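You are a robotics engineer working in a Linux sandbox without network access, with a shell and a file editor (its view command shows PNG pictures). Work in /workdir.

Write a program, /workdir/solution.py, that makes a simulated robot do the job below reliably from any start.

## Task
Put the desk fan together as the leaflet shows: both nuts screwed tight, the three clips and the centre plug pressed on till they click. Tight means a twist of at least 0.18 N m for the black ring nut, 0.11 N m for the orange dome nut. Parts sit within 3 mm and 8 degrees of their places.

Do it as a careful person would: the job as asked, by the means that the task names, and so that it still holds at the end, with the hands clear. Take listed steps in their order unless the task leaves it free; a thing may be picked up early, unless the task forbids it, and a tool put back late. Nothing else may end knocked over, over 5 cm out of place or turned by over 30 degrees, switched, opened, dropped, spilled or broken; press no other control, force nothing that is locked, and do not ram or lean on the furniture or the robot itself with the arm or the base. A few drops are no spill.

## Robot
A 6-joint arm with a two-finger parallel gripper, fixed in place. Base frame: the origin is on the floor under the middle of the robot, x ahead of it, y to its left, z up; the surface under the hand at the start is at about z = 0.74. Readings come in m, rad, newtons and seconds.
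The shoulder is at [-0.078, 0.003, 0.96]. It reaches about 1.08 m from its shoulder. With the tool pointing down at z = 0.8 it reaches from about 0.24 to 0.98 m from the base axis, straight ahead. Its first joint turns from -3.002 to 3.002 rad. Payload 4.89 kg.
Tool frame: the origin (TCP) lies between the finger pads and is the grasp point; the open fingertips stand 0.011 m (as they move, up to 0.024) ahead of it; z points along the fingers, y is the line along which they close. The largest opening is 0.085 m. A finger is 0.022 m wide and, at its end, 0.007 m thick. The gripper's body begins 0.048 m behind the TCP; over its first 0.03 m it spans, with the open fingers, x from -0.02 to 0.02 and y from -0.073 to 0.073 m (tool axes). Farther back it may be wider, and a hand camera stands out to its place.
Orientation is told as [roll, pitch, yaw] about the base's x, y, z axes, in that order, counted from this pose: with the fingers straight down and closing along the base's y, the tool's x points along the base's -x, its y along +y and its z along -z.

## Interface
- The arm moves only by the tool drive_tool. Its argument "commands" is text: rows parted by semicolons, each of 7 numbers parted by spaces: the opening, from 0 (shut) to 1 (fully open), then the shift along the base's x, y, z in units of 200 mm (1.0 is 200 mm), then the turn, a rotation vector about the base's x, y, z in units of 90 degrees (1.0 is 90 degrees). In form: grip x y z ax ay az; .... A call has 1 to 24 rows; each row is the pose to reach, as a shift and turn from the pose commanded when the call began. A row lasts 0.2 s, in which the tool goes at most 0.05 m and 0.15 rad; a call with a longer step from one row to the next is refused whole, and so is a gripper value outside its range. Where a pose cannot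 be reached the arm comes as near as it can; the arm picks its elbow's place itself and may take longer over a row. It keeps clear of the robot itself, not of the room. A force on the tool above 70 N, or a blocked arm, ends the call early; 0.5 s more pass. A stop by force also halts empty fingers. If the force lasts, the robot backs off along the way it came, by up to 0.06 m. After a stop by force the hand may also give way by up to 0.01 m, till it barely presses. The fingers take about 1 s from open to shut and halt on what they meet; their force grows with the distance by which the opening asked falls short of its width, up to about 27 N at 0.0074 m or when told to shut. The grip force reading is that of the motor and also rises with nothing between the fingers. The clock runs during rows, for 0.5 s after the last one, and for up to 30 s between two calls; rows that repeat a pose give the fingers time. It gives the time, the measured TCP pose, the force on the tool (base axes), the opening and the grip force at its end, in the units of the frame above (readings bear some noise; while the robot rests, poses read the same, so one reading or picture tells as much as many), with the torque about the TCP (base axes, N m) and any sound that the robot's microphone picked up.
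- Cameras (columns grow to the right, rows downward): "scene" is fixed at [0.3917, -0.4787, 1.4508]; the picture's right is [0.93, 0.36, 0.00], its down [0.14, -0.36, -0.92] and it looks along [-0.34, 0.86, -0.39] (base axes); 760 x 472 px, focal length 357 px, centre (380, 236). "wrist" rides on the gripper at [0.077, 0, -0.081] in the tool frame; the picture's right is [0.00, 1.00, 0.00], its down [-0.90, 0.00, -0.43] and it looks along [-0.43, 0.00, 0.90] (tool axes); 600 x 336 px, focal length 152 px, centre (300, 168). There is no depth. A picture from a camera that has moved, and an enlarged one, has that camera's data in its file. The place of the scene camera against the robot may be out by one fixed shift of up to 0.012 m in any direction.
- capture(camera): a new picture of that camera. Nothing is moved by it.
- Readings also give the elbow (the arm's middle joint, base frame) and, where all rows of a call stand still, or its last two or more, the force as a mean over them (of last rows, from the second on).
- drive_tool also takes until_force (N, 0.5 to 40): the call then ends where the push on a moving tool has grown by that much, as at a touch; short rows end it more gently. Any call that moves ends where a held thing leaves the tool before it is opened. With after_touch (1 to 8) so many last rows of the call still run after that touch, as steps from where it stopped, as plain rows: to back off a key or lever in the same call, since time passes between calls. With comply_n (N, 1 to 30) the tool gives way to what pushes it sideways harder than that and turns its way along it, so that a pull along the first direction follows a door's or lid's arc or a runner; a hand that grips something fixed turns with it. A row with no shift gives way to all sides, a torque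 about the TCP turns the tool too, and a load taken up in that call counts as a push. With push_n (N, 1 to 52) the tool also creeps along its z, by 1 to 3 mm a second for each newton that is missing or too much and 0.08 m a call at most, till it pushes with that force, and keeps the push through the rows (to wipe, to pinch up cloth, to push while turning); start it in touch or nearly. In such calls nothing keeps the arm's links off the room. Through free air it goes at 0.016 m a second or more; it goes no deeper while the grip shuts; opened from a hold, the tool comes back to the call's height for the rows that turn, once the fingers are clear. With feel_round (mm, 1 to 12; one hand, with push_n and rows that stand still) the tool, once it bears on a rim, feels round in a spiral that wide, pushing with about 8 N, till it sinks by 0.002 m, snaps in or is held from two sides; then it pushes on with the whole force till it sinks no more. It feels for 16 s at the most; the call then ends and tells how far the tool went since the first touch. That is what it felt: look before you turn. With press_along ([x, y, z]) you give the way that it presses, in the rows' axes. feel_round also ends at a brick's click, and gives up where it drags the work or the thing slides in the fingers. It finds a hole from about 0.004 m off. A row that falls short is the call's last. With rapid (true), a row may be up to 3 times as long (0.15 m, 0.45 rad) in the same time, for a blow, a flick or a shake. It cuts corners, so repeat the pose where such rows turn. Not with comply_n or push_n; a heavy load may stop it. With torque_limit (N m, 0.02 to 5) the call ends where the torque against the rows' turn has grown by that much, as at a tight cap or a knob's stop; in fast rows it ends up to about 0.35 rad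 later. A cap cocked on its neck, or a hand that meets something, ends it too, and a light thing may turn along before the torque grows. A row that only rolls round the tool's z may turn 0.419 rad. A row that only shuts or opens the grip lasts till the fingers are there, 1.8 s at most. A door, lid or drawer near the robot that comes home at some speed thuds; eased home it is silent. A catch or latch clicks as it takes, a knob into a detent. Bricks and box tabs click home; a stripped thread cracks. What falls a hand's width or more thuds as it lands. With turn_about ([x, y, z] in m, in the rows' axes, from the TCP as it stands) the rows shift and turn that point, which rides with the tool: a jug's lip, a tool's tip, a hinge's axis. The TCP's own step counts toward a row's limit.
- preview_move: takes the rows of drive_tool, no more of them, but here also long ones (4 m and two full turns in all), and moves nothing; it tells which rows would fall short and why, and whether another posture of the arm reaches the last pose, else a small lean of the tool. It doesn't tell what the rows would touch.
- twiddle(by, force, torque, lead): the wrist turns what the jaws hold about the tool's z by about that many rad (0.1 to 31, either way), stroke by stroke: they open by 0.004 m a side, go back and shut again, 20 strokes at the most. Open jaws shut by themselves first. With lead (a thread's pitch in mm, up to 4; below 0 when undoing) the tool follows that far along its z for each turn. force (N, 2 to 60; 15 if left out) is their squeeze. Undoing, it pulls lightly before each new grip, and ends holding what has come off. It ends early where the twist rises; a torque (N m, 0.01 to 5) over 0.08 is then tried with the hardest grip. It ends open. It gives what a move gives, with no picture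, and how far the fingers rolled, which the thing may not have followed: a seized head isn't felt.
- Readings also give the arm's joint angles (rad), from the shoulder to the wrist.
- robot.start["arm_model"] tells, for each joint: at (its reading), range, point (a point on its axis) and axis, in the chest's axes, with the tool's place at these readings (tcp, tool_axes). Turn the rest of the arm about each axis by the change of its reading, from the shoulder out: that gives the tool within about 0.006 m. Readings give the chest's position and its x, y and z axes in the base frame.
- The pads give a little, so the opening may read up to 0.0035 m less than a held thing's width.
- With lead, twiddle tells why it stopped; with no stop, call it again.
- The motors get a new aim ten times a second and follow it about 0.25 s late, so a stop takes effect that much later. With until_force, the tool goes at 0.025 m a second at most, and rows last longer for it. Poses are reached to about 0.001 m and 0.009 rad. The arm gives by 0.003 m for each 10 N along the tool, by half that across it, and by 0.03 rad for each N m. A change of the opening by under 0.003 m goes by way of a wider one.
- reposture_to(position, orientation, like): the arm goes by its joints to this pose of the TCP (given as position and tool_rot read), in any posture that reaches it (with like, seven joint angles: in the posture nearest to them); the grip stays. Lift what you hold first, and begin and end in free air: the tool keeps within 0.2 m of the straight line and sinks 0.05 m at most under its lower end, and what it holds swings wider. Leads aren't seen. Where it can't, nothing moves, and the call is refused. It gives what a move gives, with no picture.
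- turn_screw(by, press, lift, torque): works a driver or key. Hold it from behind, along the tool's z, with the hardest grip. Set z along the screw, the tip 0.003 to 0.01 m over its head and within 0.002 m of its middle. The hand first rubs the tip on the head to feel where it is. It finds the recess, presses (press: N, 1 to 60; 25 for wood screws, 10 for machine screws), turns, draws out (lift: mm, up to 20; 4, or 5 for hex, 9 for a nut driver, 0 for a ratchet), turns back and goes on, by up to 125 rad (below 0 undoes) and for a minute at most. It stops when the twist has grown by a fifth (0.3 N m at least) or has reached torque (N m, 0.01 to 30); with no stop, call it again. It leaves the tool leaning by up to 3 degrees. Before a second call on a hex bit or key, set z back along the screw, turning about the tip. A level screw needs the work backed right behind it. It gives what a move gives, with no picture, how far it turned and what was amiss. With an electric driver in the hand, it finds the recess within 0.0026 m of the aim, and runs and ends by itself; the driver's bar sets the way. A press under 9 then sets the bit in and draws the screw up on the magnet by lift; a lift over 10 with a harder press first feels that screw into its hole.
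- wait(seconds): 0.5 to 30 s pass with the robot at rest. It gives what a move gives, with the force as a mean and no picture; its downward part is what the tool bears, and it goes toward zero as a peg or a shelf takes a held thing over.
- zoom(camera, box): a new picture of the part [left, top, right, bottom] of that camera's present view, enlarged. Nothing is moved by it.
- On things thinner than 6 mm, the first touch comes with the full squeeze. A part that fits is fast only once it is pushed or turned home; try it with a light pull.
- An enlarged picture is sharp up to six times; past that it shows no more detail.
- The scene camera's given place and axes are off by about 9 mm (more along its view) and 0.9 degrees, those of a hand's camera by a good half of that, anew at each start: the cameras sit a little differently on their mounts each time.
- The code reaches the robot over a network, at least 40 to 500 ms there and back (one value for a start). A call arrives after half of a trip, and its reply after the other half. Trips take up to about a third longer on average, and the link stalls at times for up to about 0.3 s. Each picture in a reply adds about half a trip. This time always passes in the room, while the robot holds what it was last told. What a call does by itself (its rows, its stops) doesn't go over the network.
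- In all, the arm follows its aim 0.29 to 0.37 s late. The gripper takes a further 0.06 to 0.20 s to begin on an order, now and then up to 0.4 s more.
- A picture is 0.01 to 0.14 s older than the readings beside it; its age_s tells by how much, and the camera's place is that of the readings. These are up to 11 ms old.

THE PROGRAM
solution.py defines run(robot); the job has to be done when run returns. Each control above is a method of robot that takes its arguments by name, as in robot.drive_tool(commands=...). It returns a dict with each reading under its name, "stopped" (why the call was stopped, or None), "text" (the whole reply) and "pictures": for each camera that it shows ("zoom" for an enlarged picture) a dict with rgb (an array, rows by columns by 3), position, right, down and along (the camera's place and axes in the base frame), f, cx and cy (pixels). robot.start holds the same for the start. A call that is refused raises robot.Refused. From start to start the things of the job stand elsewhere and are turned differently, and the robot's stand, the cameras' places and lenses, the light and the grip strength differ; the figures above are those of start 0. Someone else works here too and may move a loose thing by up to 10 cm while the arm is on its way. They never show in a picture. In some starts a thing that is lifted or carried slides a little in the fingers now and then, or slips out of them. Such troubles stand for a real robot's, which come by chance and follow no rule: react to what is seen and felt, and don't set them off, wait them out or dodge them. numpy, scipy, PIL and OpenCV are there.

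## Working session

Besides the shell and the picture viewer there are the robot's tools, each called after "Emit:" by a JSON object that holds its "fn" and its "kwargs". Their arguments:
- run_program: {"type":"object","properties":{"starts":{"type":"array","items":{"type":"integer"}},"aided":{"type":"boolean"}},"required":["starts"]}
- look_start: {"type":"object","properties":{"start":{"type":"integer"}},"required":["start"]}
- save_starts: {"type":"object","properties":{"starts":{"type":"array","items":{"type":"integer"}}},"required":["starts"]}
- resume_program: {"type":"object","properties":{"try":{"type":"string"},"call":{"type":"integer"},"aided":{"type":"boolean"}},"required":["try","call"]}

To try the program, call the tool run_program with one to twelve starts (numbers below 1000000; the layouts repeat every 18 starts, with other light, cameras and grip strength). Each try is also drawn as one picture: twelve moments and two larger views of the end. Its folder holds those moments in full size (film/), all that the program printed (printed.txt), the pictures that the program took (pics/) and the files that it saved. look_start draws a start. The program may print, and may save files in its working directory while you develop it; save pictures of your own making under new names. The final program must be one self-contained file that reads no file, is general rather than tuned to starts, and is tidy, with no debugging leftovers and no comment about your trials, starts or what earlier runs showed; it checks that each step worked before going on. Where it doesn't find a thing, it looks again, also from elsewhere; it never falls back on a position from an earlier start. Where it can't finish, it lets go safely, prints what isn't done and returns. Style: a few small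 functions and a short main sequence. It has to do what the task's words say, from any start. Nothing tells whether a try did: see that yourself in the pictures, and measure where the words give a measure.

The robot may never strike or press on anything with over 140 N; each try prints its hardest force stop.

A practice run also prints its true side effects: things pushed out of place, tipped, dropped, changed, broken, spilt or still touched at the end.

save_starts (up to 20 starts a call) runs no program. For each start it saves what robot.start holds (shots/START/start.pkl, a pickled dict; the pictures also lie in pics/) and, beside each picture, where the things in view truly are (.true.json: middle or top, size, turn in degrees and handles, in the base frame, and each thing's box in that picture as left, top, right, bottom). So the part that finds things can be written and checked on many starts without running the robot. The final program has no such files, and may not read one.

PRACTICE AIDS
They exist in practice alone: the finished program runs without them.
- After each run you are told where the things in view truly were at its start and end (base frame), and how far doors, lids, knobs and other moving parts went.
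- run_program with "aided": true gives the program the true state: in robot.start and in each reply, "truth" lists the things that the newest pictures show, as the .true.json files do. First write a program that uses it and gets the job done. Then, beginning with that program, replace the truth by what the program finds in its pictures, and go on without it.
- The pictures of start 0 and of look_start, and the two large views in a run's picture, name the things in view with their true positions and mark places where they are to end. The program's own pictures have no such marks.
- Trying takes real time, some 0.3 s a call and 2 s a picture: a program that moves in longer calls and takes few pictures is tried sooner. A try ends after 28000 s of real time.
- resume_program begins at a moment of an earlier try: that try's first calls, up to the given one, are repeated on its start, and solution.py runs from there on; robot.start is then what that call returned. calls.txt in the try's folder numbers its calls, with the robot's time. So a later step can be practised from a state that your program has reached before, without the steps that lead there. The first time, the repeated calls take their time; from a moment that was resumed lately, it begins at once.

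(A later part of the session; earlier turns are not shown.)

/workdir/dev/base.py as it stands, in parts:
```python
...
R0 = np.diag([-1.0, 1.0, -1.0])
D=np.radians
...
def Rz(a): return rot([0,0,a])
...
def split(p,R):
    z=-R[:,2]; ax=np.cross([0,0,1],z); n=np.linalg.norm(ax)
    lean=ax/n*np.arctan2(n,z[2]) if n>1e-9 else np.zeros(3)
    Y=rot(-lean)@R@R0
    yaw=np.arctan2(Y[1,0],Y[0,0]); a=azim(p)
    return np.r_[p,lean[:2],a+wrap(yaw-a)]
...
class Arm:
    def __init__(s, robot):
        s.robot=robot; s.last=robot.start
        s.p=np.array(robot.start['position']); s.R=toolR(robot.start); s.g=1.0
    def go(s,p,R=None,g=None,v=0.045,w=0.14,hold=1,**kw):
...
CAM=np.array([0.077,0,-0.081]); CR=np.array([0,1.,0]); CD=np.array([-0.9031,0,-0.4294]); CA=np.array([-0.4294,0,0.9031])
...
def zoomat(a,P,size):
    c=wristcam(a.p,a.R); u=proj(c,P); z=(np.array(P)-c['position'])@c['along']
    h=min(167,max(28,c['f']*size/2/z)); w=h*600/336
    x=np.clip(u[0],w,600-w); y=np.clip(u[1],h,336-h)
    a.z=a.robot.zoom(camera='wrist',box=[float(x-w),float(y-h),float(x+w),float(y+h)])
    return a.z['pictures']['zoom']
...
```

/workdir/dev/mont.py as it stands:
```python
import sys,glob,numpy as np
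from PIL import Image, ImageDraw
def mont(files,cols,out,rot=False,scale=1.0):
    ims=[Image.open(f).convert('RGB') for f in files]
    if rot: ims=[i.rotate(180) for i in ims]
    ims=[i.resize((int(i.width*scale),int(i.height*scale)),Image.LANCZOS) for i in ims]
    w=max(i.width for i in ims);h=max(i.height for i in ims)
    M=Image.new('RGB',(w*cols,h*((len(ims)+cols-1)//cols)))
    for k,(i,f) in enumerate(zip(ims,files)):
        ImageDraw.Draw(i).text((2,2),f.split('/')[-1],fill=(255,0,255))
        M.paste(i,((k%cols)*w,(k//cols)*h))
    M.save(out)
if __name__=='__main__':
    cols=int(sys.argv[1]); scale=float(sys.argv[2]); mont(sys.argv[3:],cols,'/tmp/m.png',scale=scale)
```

View /tmp/m.png

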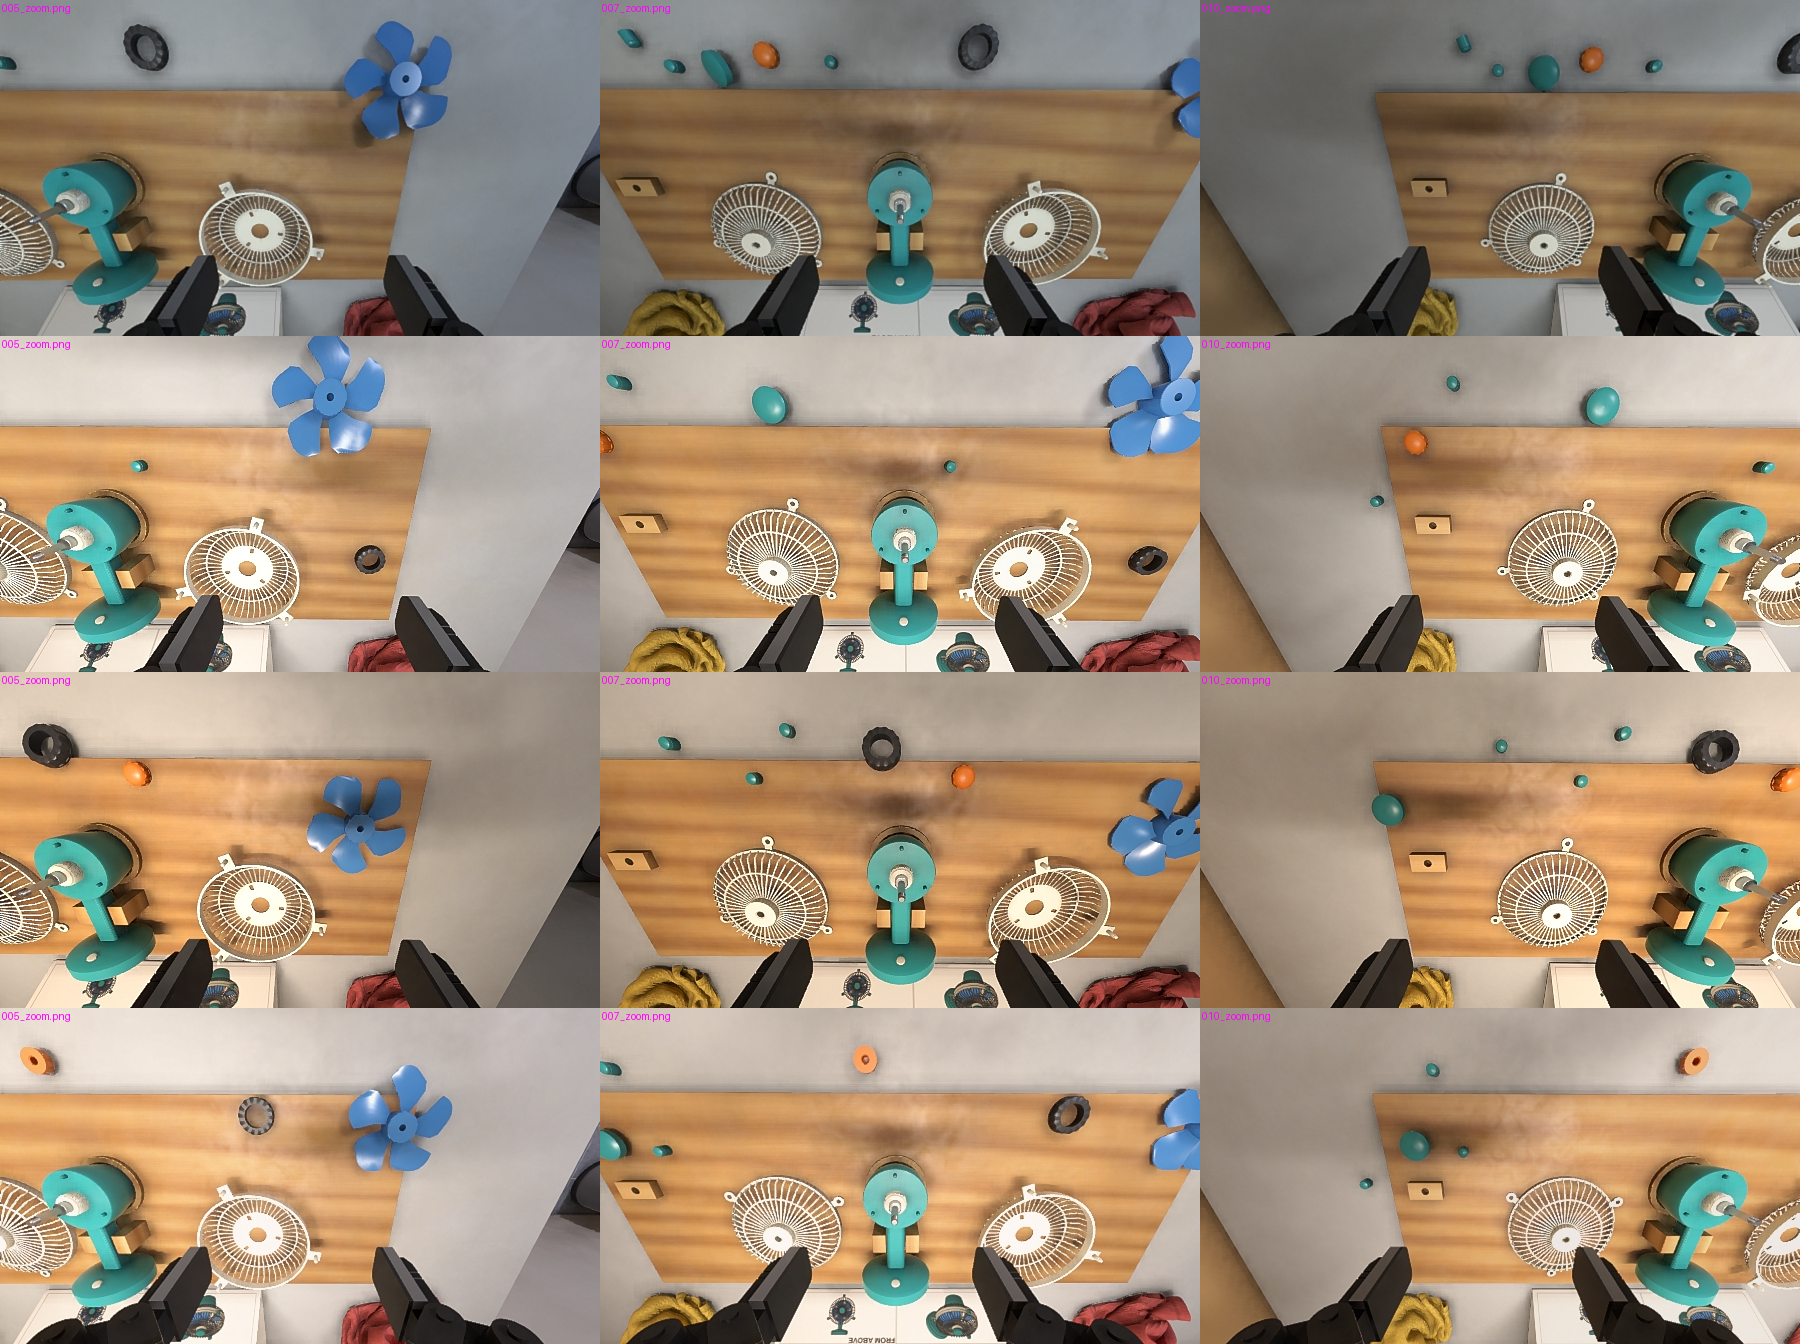

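```bash
cd /workdir
cat > dev/vis.py <<'EOF'
import json,glob,numpy as np,cv2
from scipy.spatial.transform import Rotation as Rot
from scipy.optimize import least_squares
def rot(v): return Rot.from_rotvec(v).as_matrix()
def load(f):
    d=json.load(open(f[:-4]+'.json')); d={k:np.array(v) if isinstance(v,list) else v for k,v in d.items()}
    d['rgb']=cv2.imread(f)[:,:,::-1].copy(); return d
def pics(run,kind='zoom'): return {int(f.split('/')[-1][:3]):load(f) for f in sorted(glob.glob(glob.glob(f'/workdir/runs/{run}*')[0]+f'/pics/*{kind}.png'))}
def axes(p): return np.array([p['right'],p['down'],p['along']])
def proj(p,P,cal=np.zeros(6)):
    q=((np.asarray(P)-p['position'])@axes(p).T-cal[:3])@rot(cal[3:])
    return np.stack([p['cx']+p['f']*q[...,0]/q[...,2],p['cy']+p['f']*q[...,1]/q[...,2]],-1)-0.5
def ray(p,u,cal=np.zeros(6)):
    u=np.asarray(u,float)+0.5
    q=np.stack([(u[...,0]-p['cx'])/p['f'],(u[...,1]-p['cy'])/p['f'],np.ones(u.shape[:-1])],-1)
    return p['position']+cal[:3]@axes(p), q@rot(cal[3:]).T@axes(p)
def onplane(p,u,z,cal=np.zeros(6)):
    o,d=ray(p,u,cal); return o+d*((z-o[2])/d[...,2])[...,None]
def tri(obs,cal=np.zeros(6)):
    A=0;b=0
    for p,u in obs:
        o,d=ray(p,u,cal); d=d/np.linalg.norm(d); M=np.eye(3)-np.outer(d,d); A=A+M;b=b+M@o
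    return np.linalg.solve(A,b)
def circle(c,r,a0=0,a1=360,n=72):
    a=np.radians(np.linspace(a0,a1,n)); return np.asarray(c)+r*np.stack([np.cos(a),np.sin(a),0*a],-1)
def draw(p,curves,cal=np.zeros(6),k=2):
    im=cv2.resize(p['rgb'],None,fx=k,fy=k,interpolation=cv2.INTER_CUBIC)
    for C in curves:
        for u in proj(p,np.atleast_2d(C),cal):
            if np.all(np.abs(u)<5000): cv2.circle(im,tuple(int(x) for x in np.round(((u+.5)*k-.5)*8)),8,(255,0,255),-1,cv2.LINE_AA,3)
    return im
def save(ims,cols,f='/tmp/m.png'):
    ims=list(ims); h=max(i.shape[0] for i in ims); w=max(i.shape[1] for i in ims)
    ims=[np.pad(i,((0,h-i.shape[0]),(0,w-i.shape[1]),(0,0))) for i in ims]
    while len(ims)%cols: ims.append(0*ims[0])
    cv2.imwrite(f,np.vstack([np.hstack(ims[i:i+cols]) for i in range(0,len(ims),cols)])[:,:,::-1])
def edges(p,U,N,rng):
    im=p.setdefault('sm',cv2.GaussianBlur(p['rgb'].astype(np.float32),(0,0),0.7))
    s=np.arange(-rng-1,rng+1.01,0.5); X=(U[:,None]+s[None,:,None]*N[:,None]).astype(np.float32)
    v=cv2.remap(im,X[...,0],X[...,1],cv2.INTER_LINEAR,borderMode=cv2.BORDER_REPLICATE)
    g=np.linalg.norm(v[:,2:]-v[:,:-2],axis=2); s=s[1:-1]
    i=np.clip(np.argmax(g,1),1,len(s)-2); k=np.arange(len(U)); a,b,c=g[k,i-1],g[k,i],g[k,i+1]
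    off=s[i]+0.25*(a-c)/np.minimum(a-2*b+c,-1e-6)
    ok=(b>4)&(b>=a)&(b>=c)&(U[:,0]>3)&(U[:,0]<596)&(U[:,1]>3)&(U[:,1]<332)
    return U+N*off[:,None],ok
def efit(model,x0,ranges=(8,4,3,2),prior=None):
    """model(x)-> list of (pic,curve,cal)"""
    x=np.array(x0,float)
    for rng in ranges:
        obs=[]
        for p,C,cal in model(x):
            U=proj(p,C,cal); T=np.gradient(U,axis=0); N=np.stack([T[:,1],-T[:,0]],1); N/=np.linalg.norm(N,axis=1)[:,None]
            obs.append((*edges(p,U,N,rng),N))
        def res(x):
            r=[((proj(p,C,cal)-E)*N).sum(1)[ok] for (p,C,cal),(E,ok,N) in zip(model(x),obs)]
            return np.concatenate(r+([prior(x)] if prior else []))
        s=least_squares(res,x,loss='cauchy',f_scale=rng/5,x_scale='jac',max_nfev=30); x=s.x
    print('n',len(s.fun),'med',np.median(np.abs(s.fun)).round(3))
    return x
EOF
cat > dev/geo1.py <<'EOF'
import sys; sys.path.insert(0,'/workdir/dev')
from vis import *
np.set_printoptions(precision=4,suppress=True)
P=pics('004'); print({k:(v['f'],v['position']) for k,v in P.items() if k<15})
obs={'pinA':[(5,(289,35)),(8,(288,56)),(13,(204,111))],'pinR':[(5,(202,224)),(6,(116,277)),(8,(218,179)),(9,(128,103))],'pinL':[(5,(380,222)),(6,(452,271)),(8,(368,177)),(9,(442,98)),(13,(385,107))],
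 'tip':[(5,(287,168)),(6,(274,168)),(8,(293,270)),(9,(283,289)),(13,(297,276)),(14,(294,293))]}
def res(x):
    r=[proj(P[i],x[6+3*k:9+3*k],x[:6])-u for k,o in enumerate(obs.values()) for i,u in o]
    return np.r_[np.concatenate(r),x[:3]/0.005,x[3:6]/0.01,(x[15:18]-[0.25,0.585,0.873])/0.0003]
x=np.r_[np.zeros(6),np.concatenate([tri([(P[i],u) for i,u in o]) for o in obs.values()])]
s=least_squares(res,x,x_scale='jac',loss='soft_l1'); print(s.x[:6],s.x[6:].reshape(-1,3)-[0.25,0.585,0],s.fun.round(1))
cal=s.x[:6]; np.save('/tmp/cal4.npy',cal)
M=np.array([0.25,0.585,0])
C=[circle(M+[0,0,z],r) for r,z in [(0.036,0.812),(0.011,0.812),(0.011,0.826),(0.0055,0.836),(0.003,0.871)]]
save([draw(P[i],C,cal,1.5) for i in (5,8,9,13)],2)
EOF
python3 dev/geo1.py
```

```text
{5: (485.5, array([0.2491, 0.5851, 0.9906])), 6: (909.9, array([0.2491, 0.5851, 0.9906])), 8: (428.0, array([0.2487, 0.4717, 0.9437])), 9: (909.9, array([0.2487, 0.4717, 0.9437])), 13: (454.9, array([0.1281, 0.5145, 0.9272])), 14: (909.9, array([0.1281, 0.5144, 0.9272]))}
[ 0.0016 -0.0001  0.0003 -0.     -0.0018  0.0119] [[-0.0004 -0.0341  0.8199]
 [ 0.0295  0.0172  0.8202]
 [-0.0301  0.0172  0.8198]
 [-0.0001  0.0002  0.873 ]] [-1.1 -0.1  1.  -0.1  0.3  0.  -0.6  1.5 -0.4 -0.5  1.   1.9  0.4 -0.6
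  1.   0.7  0.2  0.2 -1.4  0.8  0.2 -2.3 -0.5  1.1 -0.8 -0.3  0.6  0.1
 -1.3 -1.1  0.1  0.3 -0.5  3.7  0.1 -0.4  0.3 -0.   0.1 -0.  -0.2  1.2
 -0.4  0.7 -0.1]
```

View /tmp/m.png

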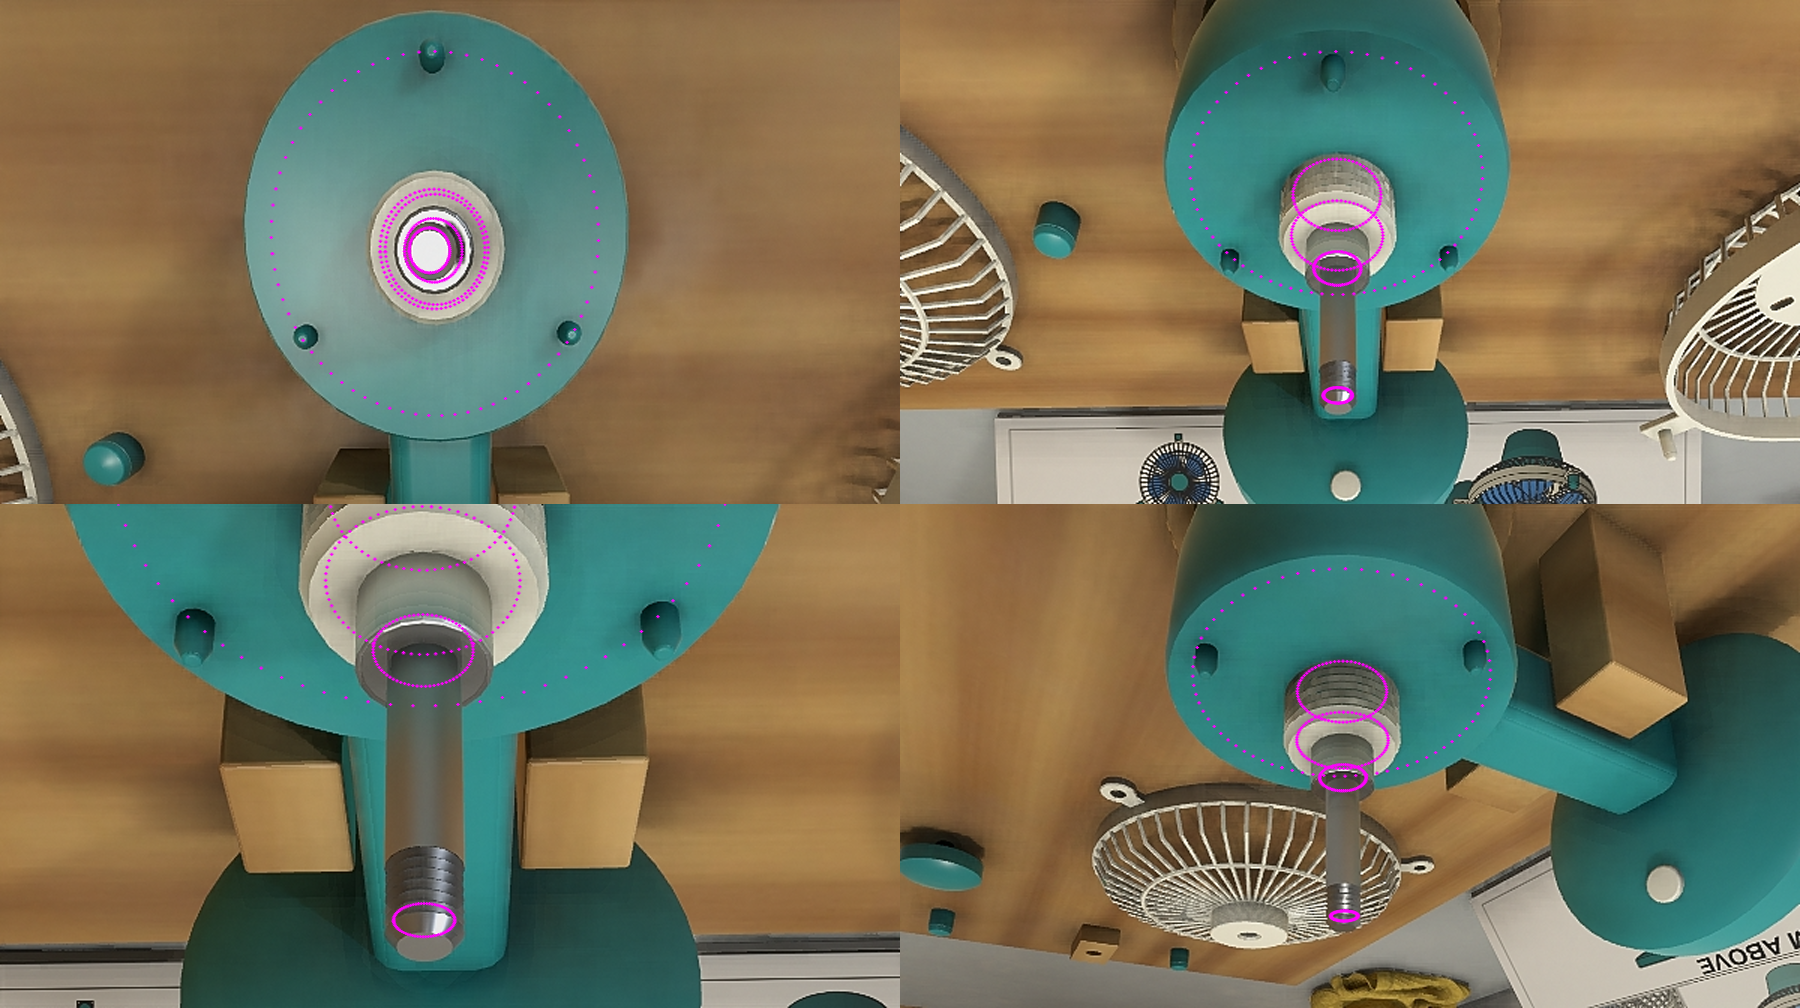

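```bash
cd /workdir; cat > dev/geo2.py <<'EOF'
import sys; sys.path.insert(0,'/workdir/dev')
from vis import *
np.set_printoptions(precision=4,suppress=True,linewidth=150)
P=pics('004'); cal=np.load('/tmp/cal4.npy')
M=np.array([0.25,0.585,0])
def model(x):
    c=x[:6]; out=[]
    for i in (5,6,8,9,13,14):
        out.append((P[i],circle(M+[x[6],x[7],x[8]],x[9]),c))
        out.append((P[i],circle(M+[x[6],x[7],x[10]],x[11]),c))
        if i in (5,6,9,8): out.append((P[i],circle(M+[x[6],x[7],0.873],x[12],n=30),c))
    return out
x=efit(model,np.r_[cal,0,0,0.812,0.042,0.827,0.0135,0.0025],(6,4,3,2,2),lambda x:np.r_[x[:3]/0.005,x[3:6]/0.01,x[6:8]/0.00002])
print(x); cal=x[:6]; np.save('/tmp/cal4b.npy',cal)
def T(*o): return tri([(P[i],u) for i,u in o],cal)
print('back slots',T((20,(246,55)),(22,(280,117)),(19,(279,123))),T((20,(424,220)),(22,(353,166)),(19,(350,189))),T((20,(218,304)),(22,(269,188)),(19,(267,221))),'hole',T((20,(296,196)),(22,(301,159))))
print('back studs',T((19,(484,215)),(22,(458,240))),T((19,(198,317)),(22,(217,285))))
print('rotor bore',T((28,(287,190)),(31,(292,204))))
print('ring',T((36,(302,162)),(38,(280,200))))
print('front hole',T((44,(334,170)),(46,(316,196))),'eye',T((43,(163,171)),(46,(140,176))),onplane(P[43],(369,282),0.755,cal))
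print('dome',T((52,(283,183)),(54,(277,195))),'plug',T((59,(293,168)),(62,(290,240))),'clip',T((67,(275,167)),(69,(290,222))))
print(list(P))
EOF
python3 dev/geo2.py
```

```text
n 724 med 0.192
[ 0.0017 -0.0018  0.0016 -0.0041 -0.0027  0.0099 -0.     -0.0004  0.8139  0.041   0.8259  0.0139  0.0027]
back slots [0.0465 0.638  0.7551] [0.0015 0.6755 0.7552] [0.0571 0.6957 0.7547] hole [0.0351 0.6691 0.7549]
back studs [-0.0597  0.6855  0.8066] [0.0975 0.7424 0.8062]
rotor bore [-0.1761  0.5458  0.7784]
ring [0.1668 0.4823 0.7658]
front hole [0.4659 0.6457 0.7953] eye [0.5632 0.6464 0.7563] [0.4166 0.7296 0.755 ]
dome [0.4972 0.4168 0.7539] plug [0.5201 0.4926 0.7712] clip [0.632  0.4917 0.767 ]
[5, 6, 8, 9, 13, 14, 19, 20, 22, 27, 28, 31, 36, 38, 43, 44, 46, 52, 54, 59, 62, 67, 69]
```

```bash
cd /workdir; cat dev/base.py > solution.py; cat >> solution.py <<'EOF'
def run(robot):
    a=Arm(robot); log={}; 
    def shot(name,P,size):
        log.setdefault(name,[]).append({**zoomat(a,P,size),'tool':(a.z.get('position'),a.z.get('tool_rot'))})
    def hop(p,R,h=0.99):
        a.go([a.p[0],a.p[1],max(h,a.p[2])]); a.go([p[0],p[1],max(h,p[2])],R); a.go(p,R,hold=4)
    def view(P,dist,az,el,off=0.3):
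        P=np.array(P,float); az=D(az); el=D(el)
        c=P+dist*np.array([np.cos(az)*np.cos(el),np.sin(az)*np.cos(el),np.sin(el)])
        R=Rz(az+np.pi)@rot([0,-((np.pi/2-el)-np.arcsin(0.4294)+off),0])@R0
        hop(c-R@CAM,R)
    M=np.array([0.25,0.585,0.825])
    for yaw,o,t in [(60,(0,0,0.09),0),(150,(0,0.06,0.09),0),(-30,(0,-0.06,0.09),0),(-100,(-0.06,0,0.09),0),(210,(0.05,0,0.09),0),(90,(0,0,0.2),0),(90,(0,0,0.09),-0.5),(0,(0,0,0.09),-0.5),(180,(0,0,0.09),0.4)]:
        R=Rz(D(yaw))@rot([0,t,0])@R0
        hop(M-R@np.array(o),R,0.94); shot('motor',M,0.11)
    for az,el in ((-90,50),(-150,40),(-30,45),(170,80)):
        view([0.035,0.669,0.78],0.22,az,el); shot('back',[0.035,0.669,0.78],0.2)
    for az,el in ((-90,25),):
        view([0.035,0.669,0.78],0.26,az,el,0.0); shot('back',[0.035,0.669,0.78],0.12)
    for az,el in ((-90,50),(-20,35),(30,70),(-60,85)):
        view([-0.176,0.545,0.77],0.18,az,el,0.1); shot('rotor',[-0.176,0.545,0.77],0.14)
    for az,el in ((-170,50),(-110,28)):
        view([0.167,0.483,0.76],0.15,az,el,0.1); shot('ring',[0.167,0.483,0.76],0.05)
    for az,el in ((-170,50),(-110,22)):
        view([0.52,0.493,0.76],0.2,az,el,-0.1); shot('plug',[0.52,0.493,0.76],0.05); shot('dome',[0.497,0.417,0.75],0.04); shot('clip',[0.632,0.492,0.76],0.03)
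    F={t['name']:t for t in a.z['truth']}
    view([0.466,0.645,0.77],0.25,-120,80); shot('front',[0.466,0.62,0.77],0.3)
    P=np.array({t['name']:t for t in a.z['truth']}['front guard']['centre']); print(P)
    for az,el in ((-90,50),(-150,50),(-110,22)):
        view(P,0.22,az,el,0.0); shot('front',P,0.17)
    hop([0.3,0.43,0.9],Rz(1.0)@R0)
    for g in (1.0,0.5,0.2,0):
        r=a.go(a.p,g=g,hold=6); print(g,r['gripper_width'],r['grasp_force']); shot('fingers',a.p,0.1)
    pickle.dump(log,open('log.pkl','wb'))
EOF
```

```text
(no output)
```

Emit:
{"fn": "run_program", "kwargs": {"starts": [0], "aided": true}}

```text
start 0: the program ran to its end; ended at 211 s after 122 calls; force stops 0; side effects: none; picture: runs/007_start0/film.png
truly, at the start (base frame, m): back guard middle [0.038, 0.662, 0.779], turned 20.0 degrees; blue rotor middle [-0.176, 0.542, 0.765], turned -165.0 degrees; front guard middle [0.475, 0.646, 0.774], turned 91.0 degrees; black ring nut middle [0.167, 0.483, 0.759], turned -120.0 degrees; orange dome nut middle [0.497, 0.417, 0.748], turned 96.0 degrees; teal stud clip middle [0.632, 0.492, 0.76], turned -63.0 degrees; teal centre plug middle [0.52, 0.493, 0.763], turned -108.0 degrees
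truly, at the end (base frame, m): back guard middle [0.038, 0.662, 0.779], turned 20.0 degrees; blue rotor middle [-0.176, 0.542, 0.765], turned -165.0 degrees; front guard middle [0.475, 0.646, 0.774], turned 91.0 degrees; black ring nut middle [0.167, 0.483, 0.759], turned -120.0 degrees; orange dome nut middle [0.497, 0.417, 0.748], turned 96.0 degrees; teal stud clip middle [0.632, 0.492, 0.76], turned -63.0 degrees; teal centre plug middle [0.52, 0.493, 0.763], turned -108.0 degrees; fan body middle [0.25, 0.635, 0.812], turned 0.0 degrees; fan kit board middle [0.25, 0.62, 0.772], turned 0.0 degrees
[0.475 0.646 0.774]
1.0 0.0852 0.1
0.5 0.0431 0.1
0.2 0.0165 0.0
0 0.0 21.6
```

```bash
cd /workdir; cat > dev/geo3.py <<'EOF'
import sys; sys.path.insert(0,'/workdir/dev')
from vis import *
import pickle
np.set_printoptions(precision=5,suppress=True,linewidth=150)
L=pickle.load(open('runs/007_start0/log.pkl','rb')); cal=np.load('/tmp/cal4b.npy')
M=np.array([0.25,0.585,0])
def model(x):
    c=x[:6]; out=[]
    for p in L['motor']:
        out.append((p,circle(M+[x[6],x[7],x[8]],x[9]),c))
        out.append((p,circle(M+[x[6],x[7],x[10]],x[11]),c))
    return out
x=efit(model,np.r_[cal,0,0,0.8139,0.041,0.8259,0.0139],(8,6,4,3,2,2),lambda x:np.r_[x[:3]/0.005,x[3:6]/0.01])
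print(x); cal=x[:6]; np.save('dev/cal7.npy',cal)
save([draw(p,[c for q,c,_ in model(x) if q is p],cal,1) for p in L['motor']]+[p['rgb'] for p in L['fingers'][1:]],3)
print(L['motor'][0]['tool'])
EOF
python3 dev/geo3.py
```

```text
n 1143 med 0.351
[ 0.00145 -0.00166  0.002   -0.00306 -0.00206  0.0104   0.00023 -0.00024  0.81384  0.04092  0.82591  0.01396]
(None, None)
```

View /tmp/m.png

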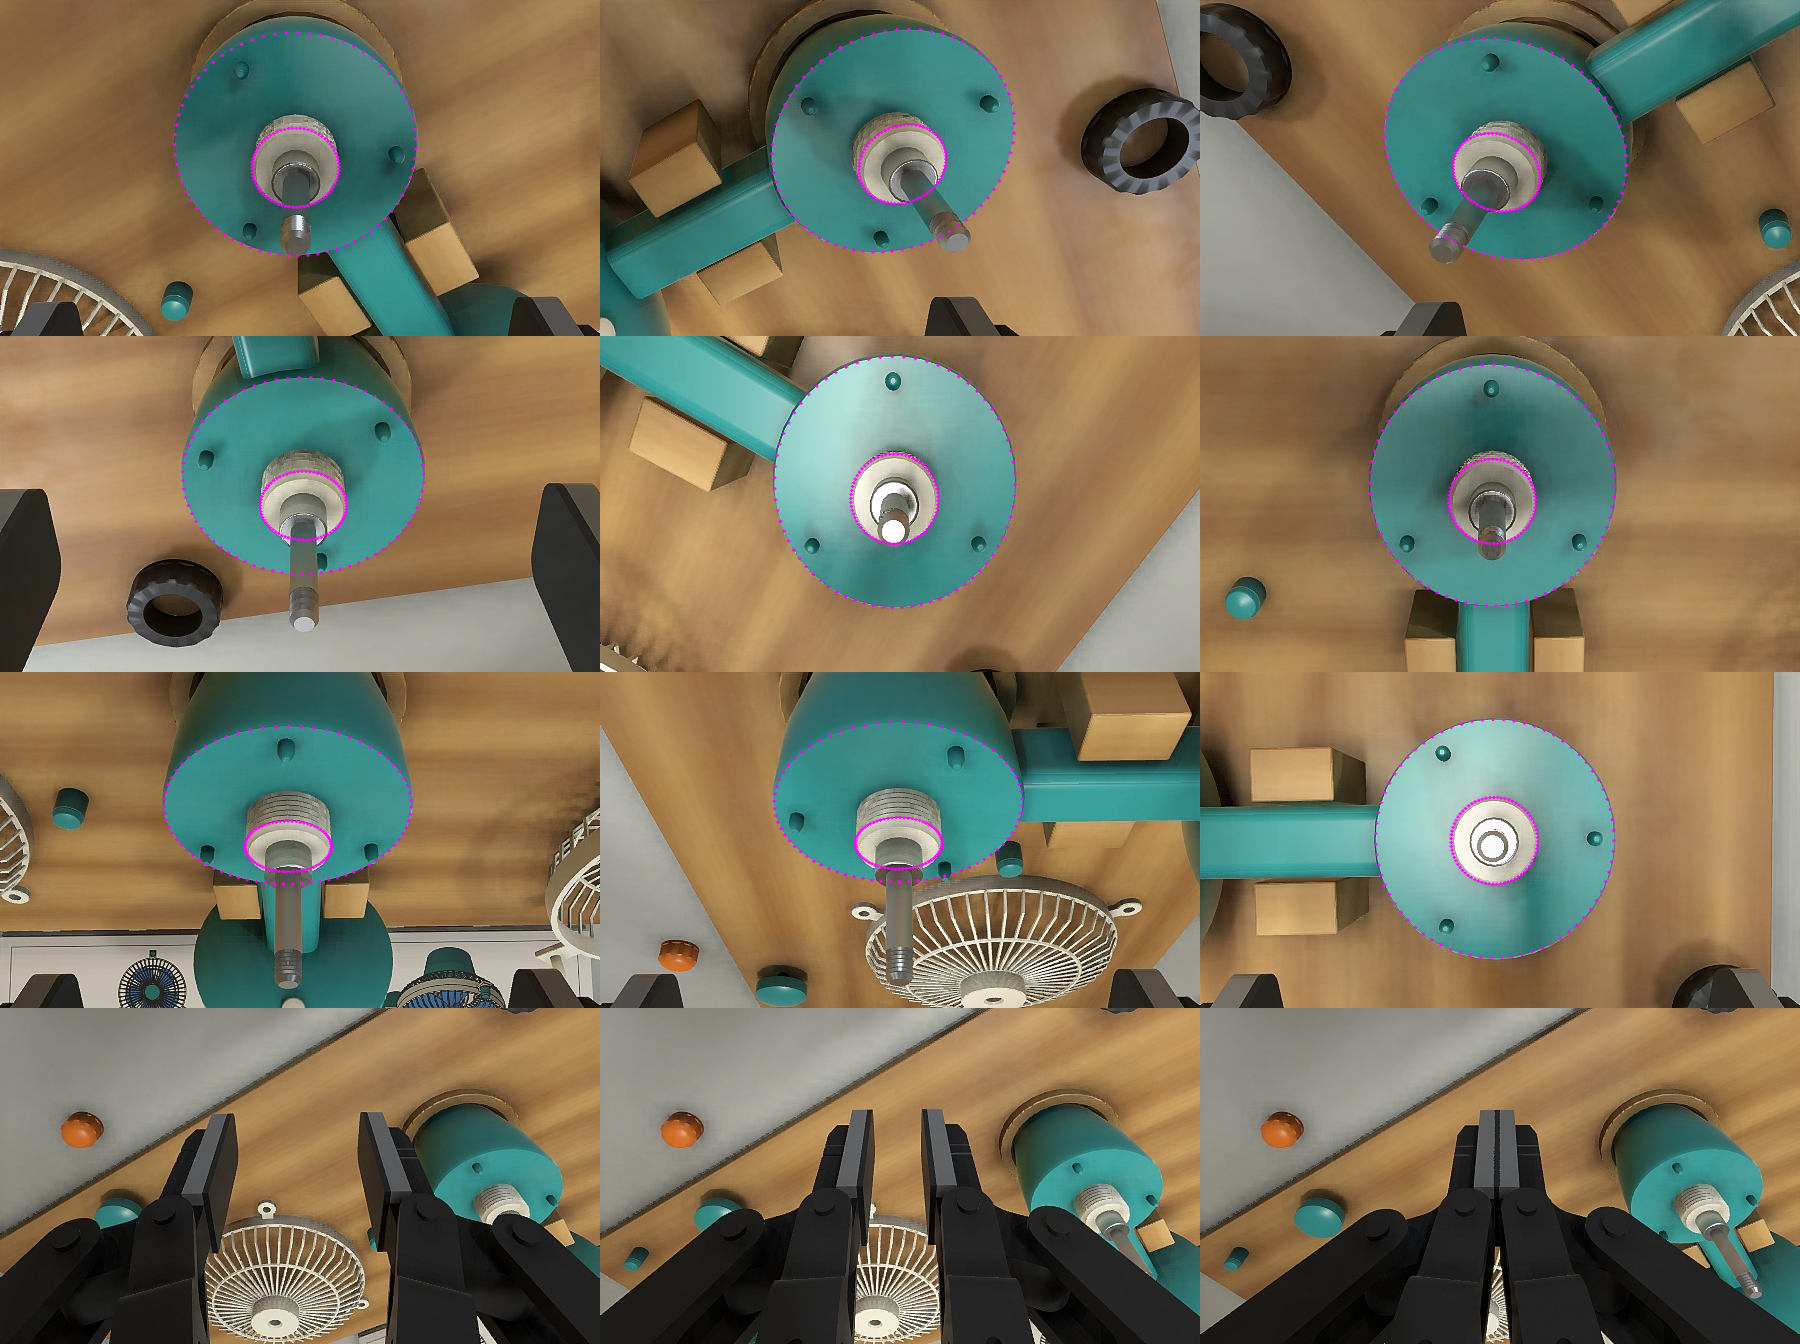

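```bash
cd /workdir; cat > dev/geo4.py <<'EOF'
import sys; sys.path.insert(0,'/workdir/dev')
from vis import *
import pickle
np.set_printoptions(precision=5,suppress=True,linewidth=150)
L=pickle.load(open('runs/007_start0/log.pkl','rb')); cal=np.load('dev/cal7.npy')
P=pics('004')
B=np.array([0.0351,0.669,0])
def model(x):
    out=[]
    for p in L['back'][:4]+[P[19]]:
        out.append((p,circle(B+[x[0],x[1],x[2]],x[3]),cal))
        out.append((p,circle(B+[x[0],x[1],x[2]],x[4]),cal))
    return out
x=efit(model,[0,0,0.755,0.015,0.041],(8,6,4,3,2,2)); print('back',x); B=B+[x[0],x[1],0]
C=[circle(B+[0,0,x[2]],x[3]),circle(B+[0,0,x[2]],x[4]),circle(B+[0,0,0.792],0.081),circle(B+[0,0,0.792],0.078),circle(B+[0,0,0.782],0.081)]
F=np.array([0.4662,0.6457,0])
def model(x):
    return [(p,circle(F+[x[0],x[1],x[2]],x[3]),cal) for p in L['front'][:3]+[P[43],P[44]]]
x=efit(model,[0,0,0.796,0.019],(8,6,4,3,2,2)); print('front',x); F=F+[x[0],x[1],0]
C2=[circle(F+[0,0,x[2]],x[3]),circle(F+[0,0,0.752],0.081),circle(F+[0,0,0.762],0.081)]
save([draw(p,C,cal,1.5) for p in (L['back'][0],L['back'][1],L['back'][3],L['back'][4])]+[draw(p,C2,cal,1.5) for p in L['front'][2:]],2)
EOF
python3 dev/geo4.py
```

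```text
n 716 med 0.147
back [0.00006 0.00078 0.75493 0.01465 0.04196]
n 329 med 0.273
front [0.00006 0.00011 0.79506 0.02141]
```

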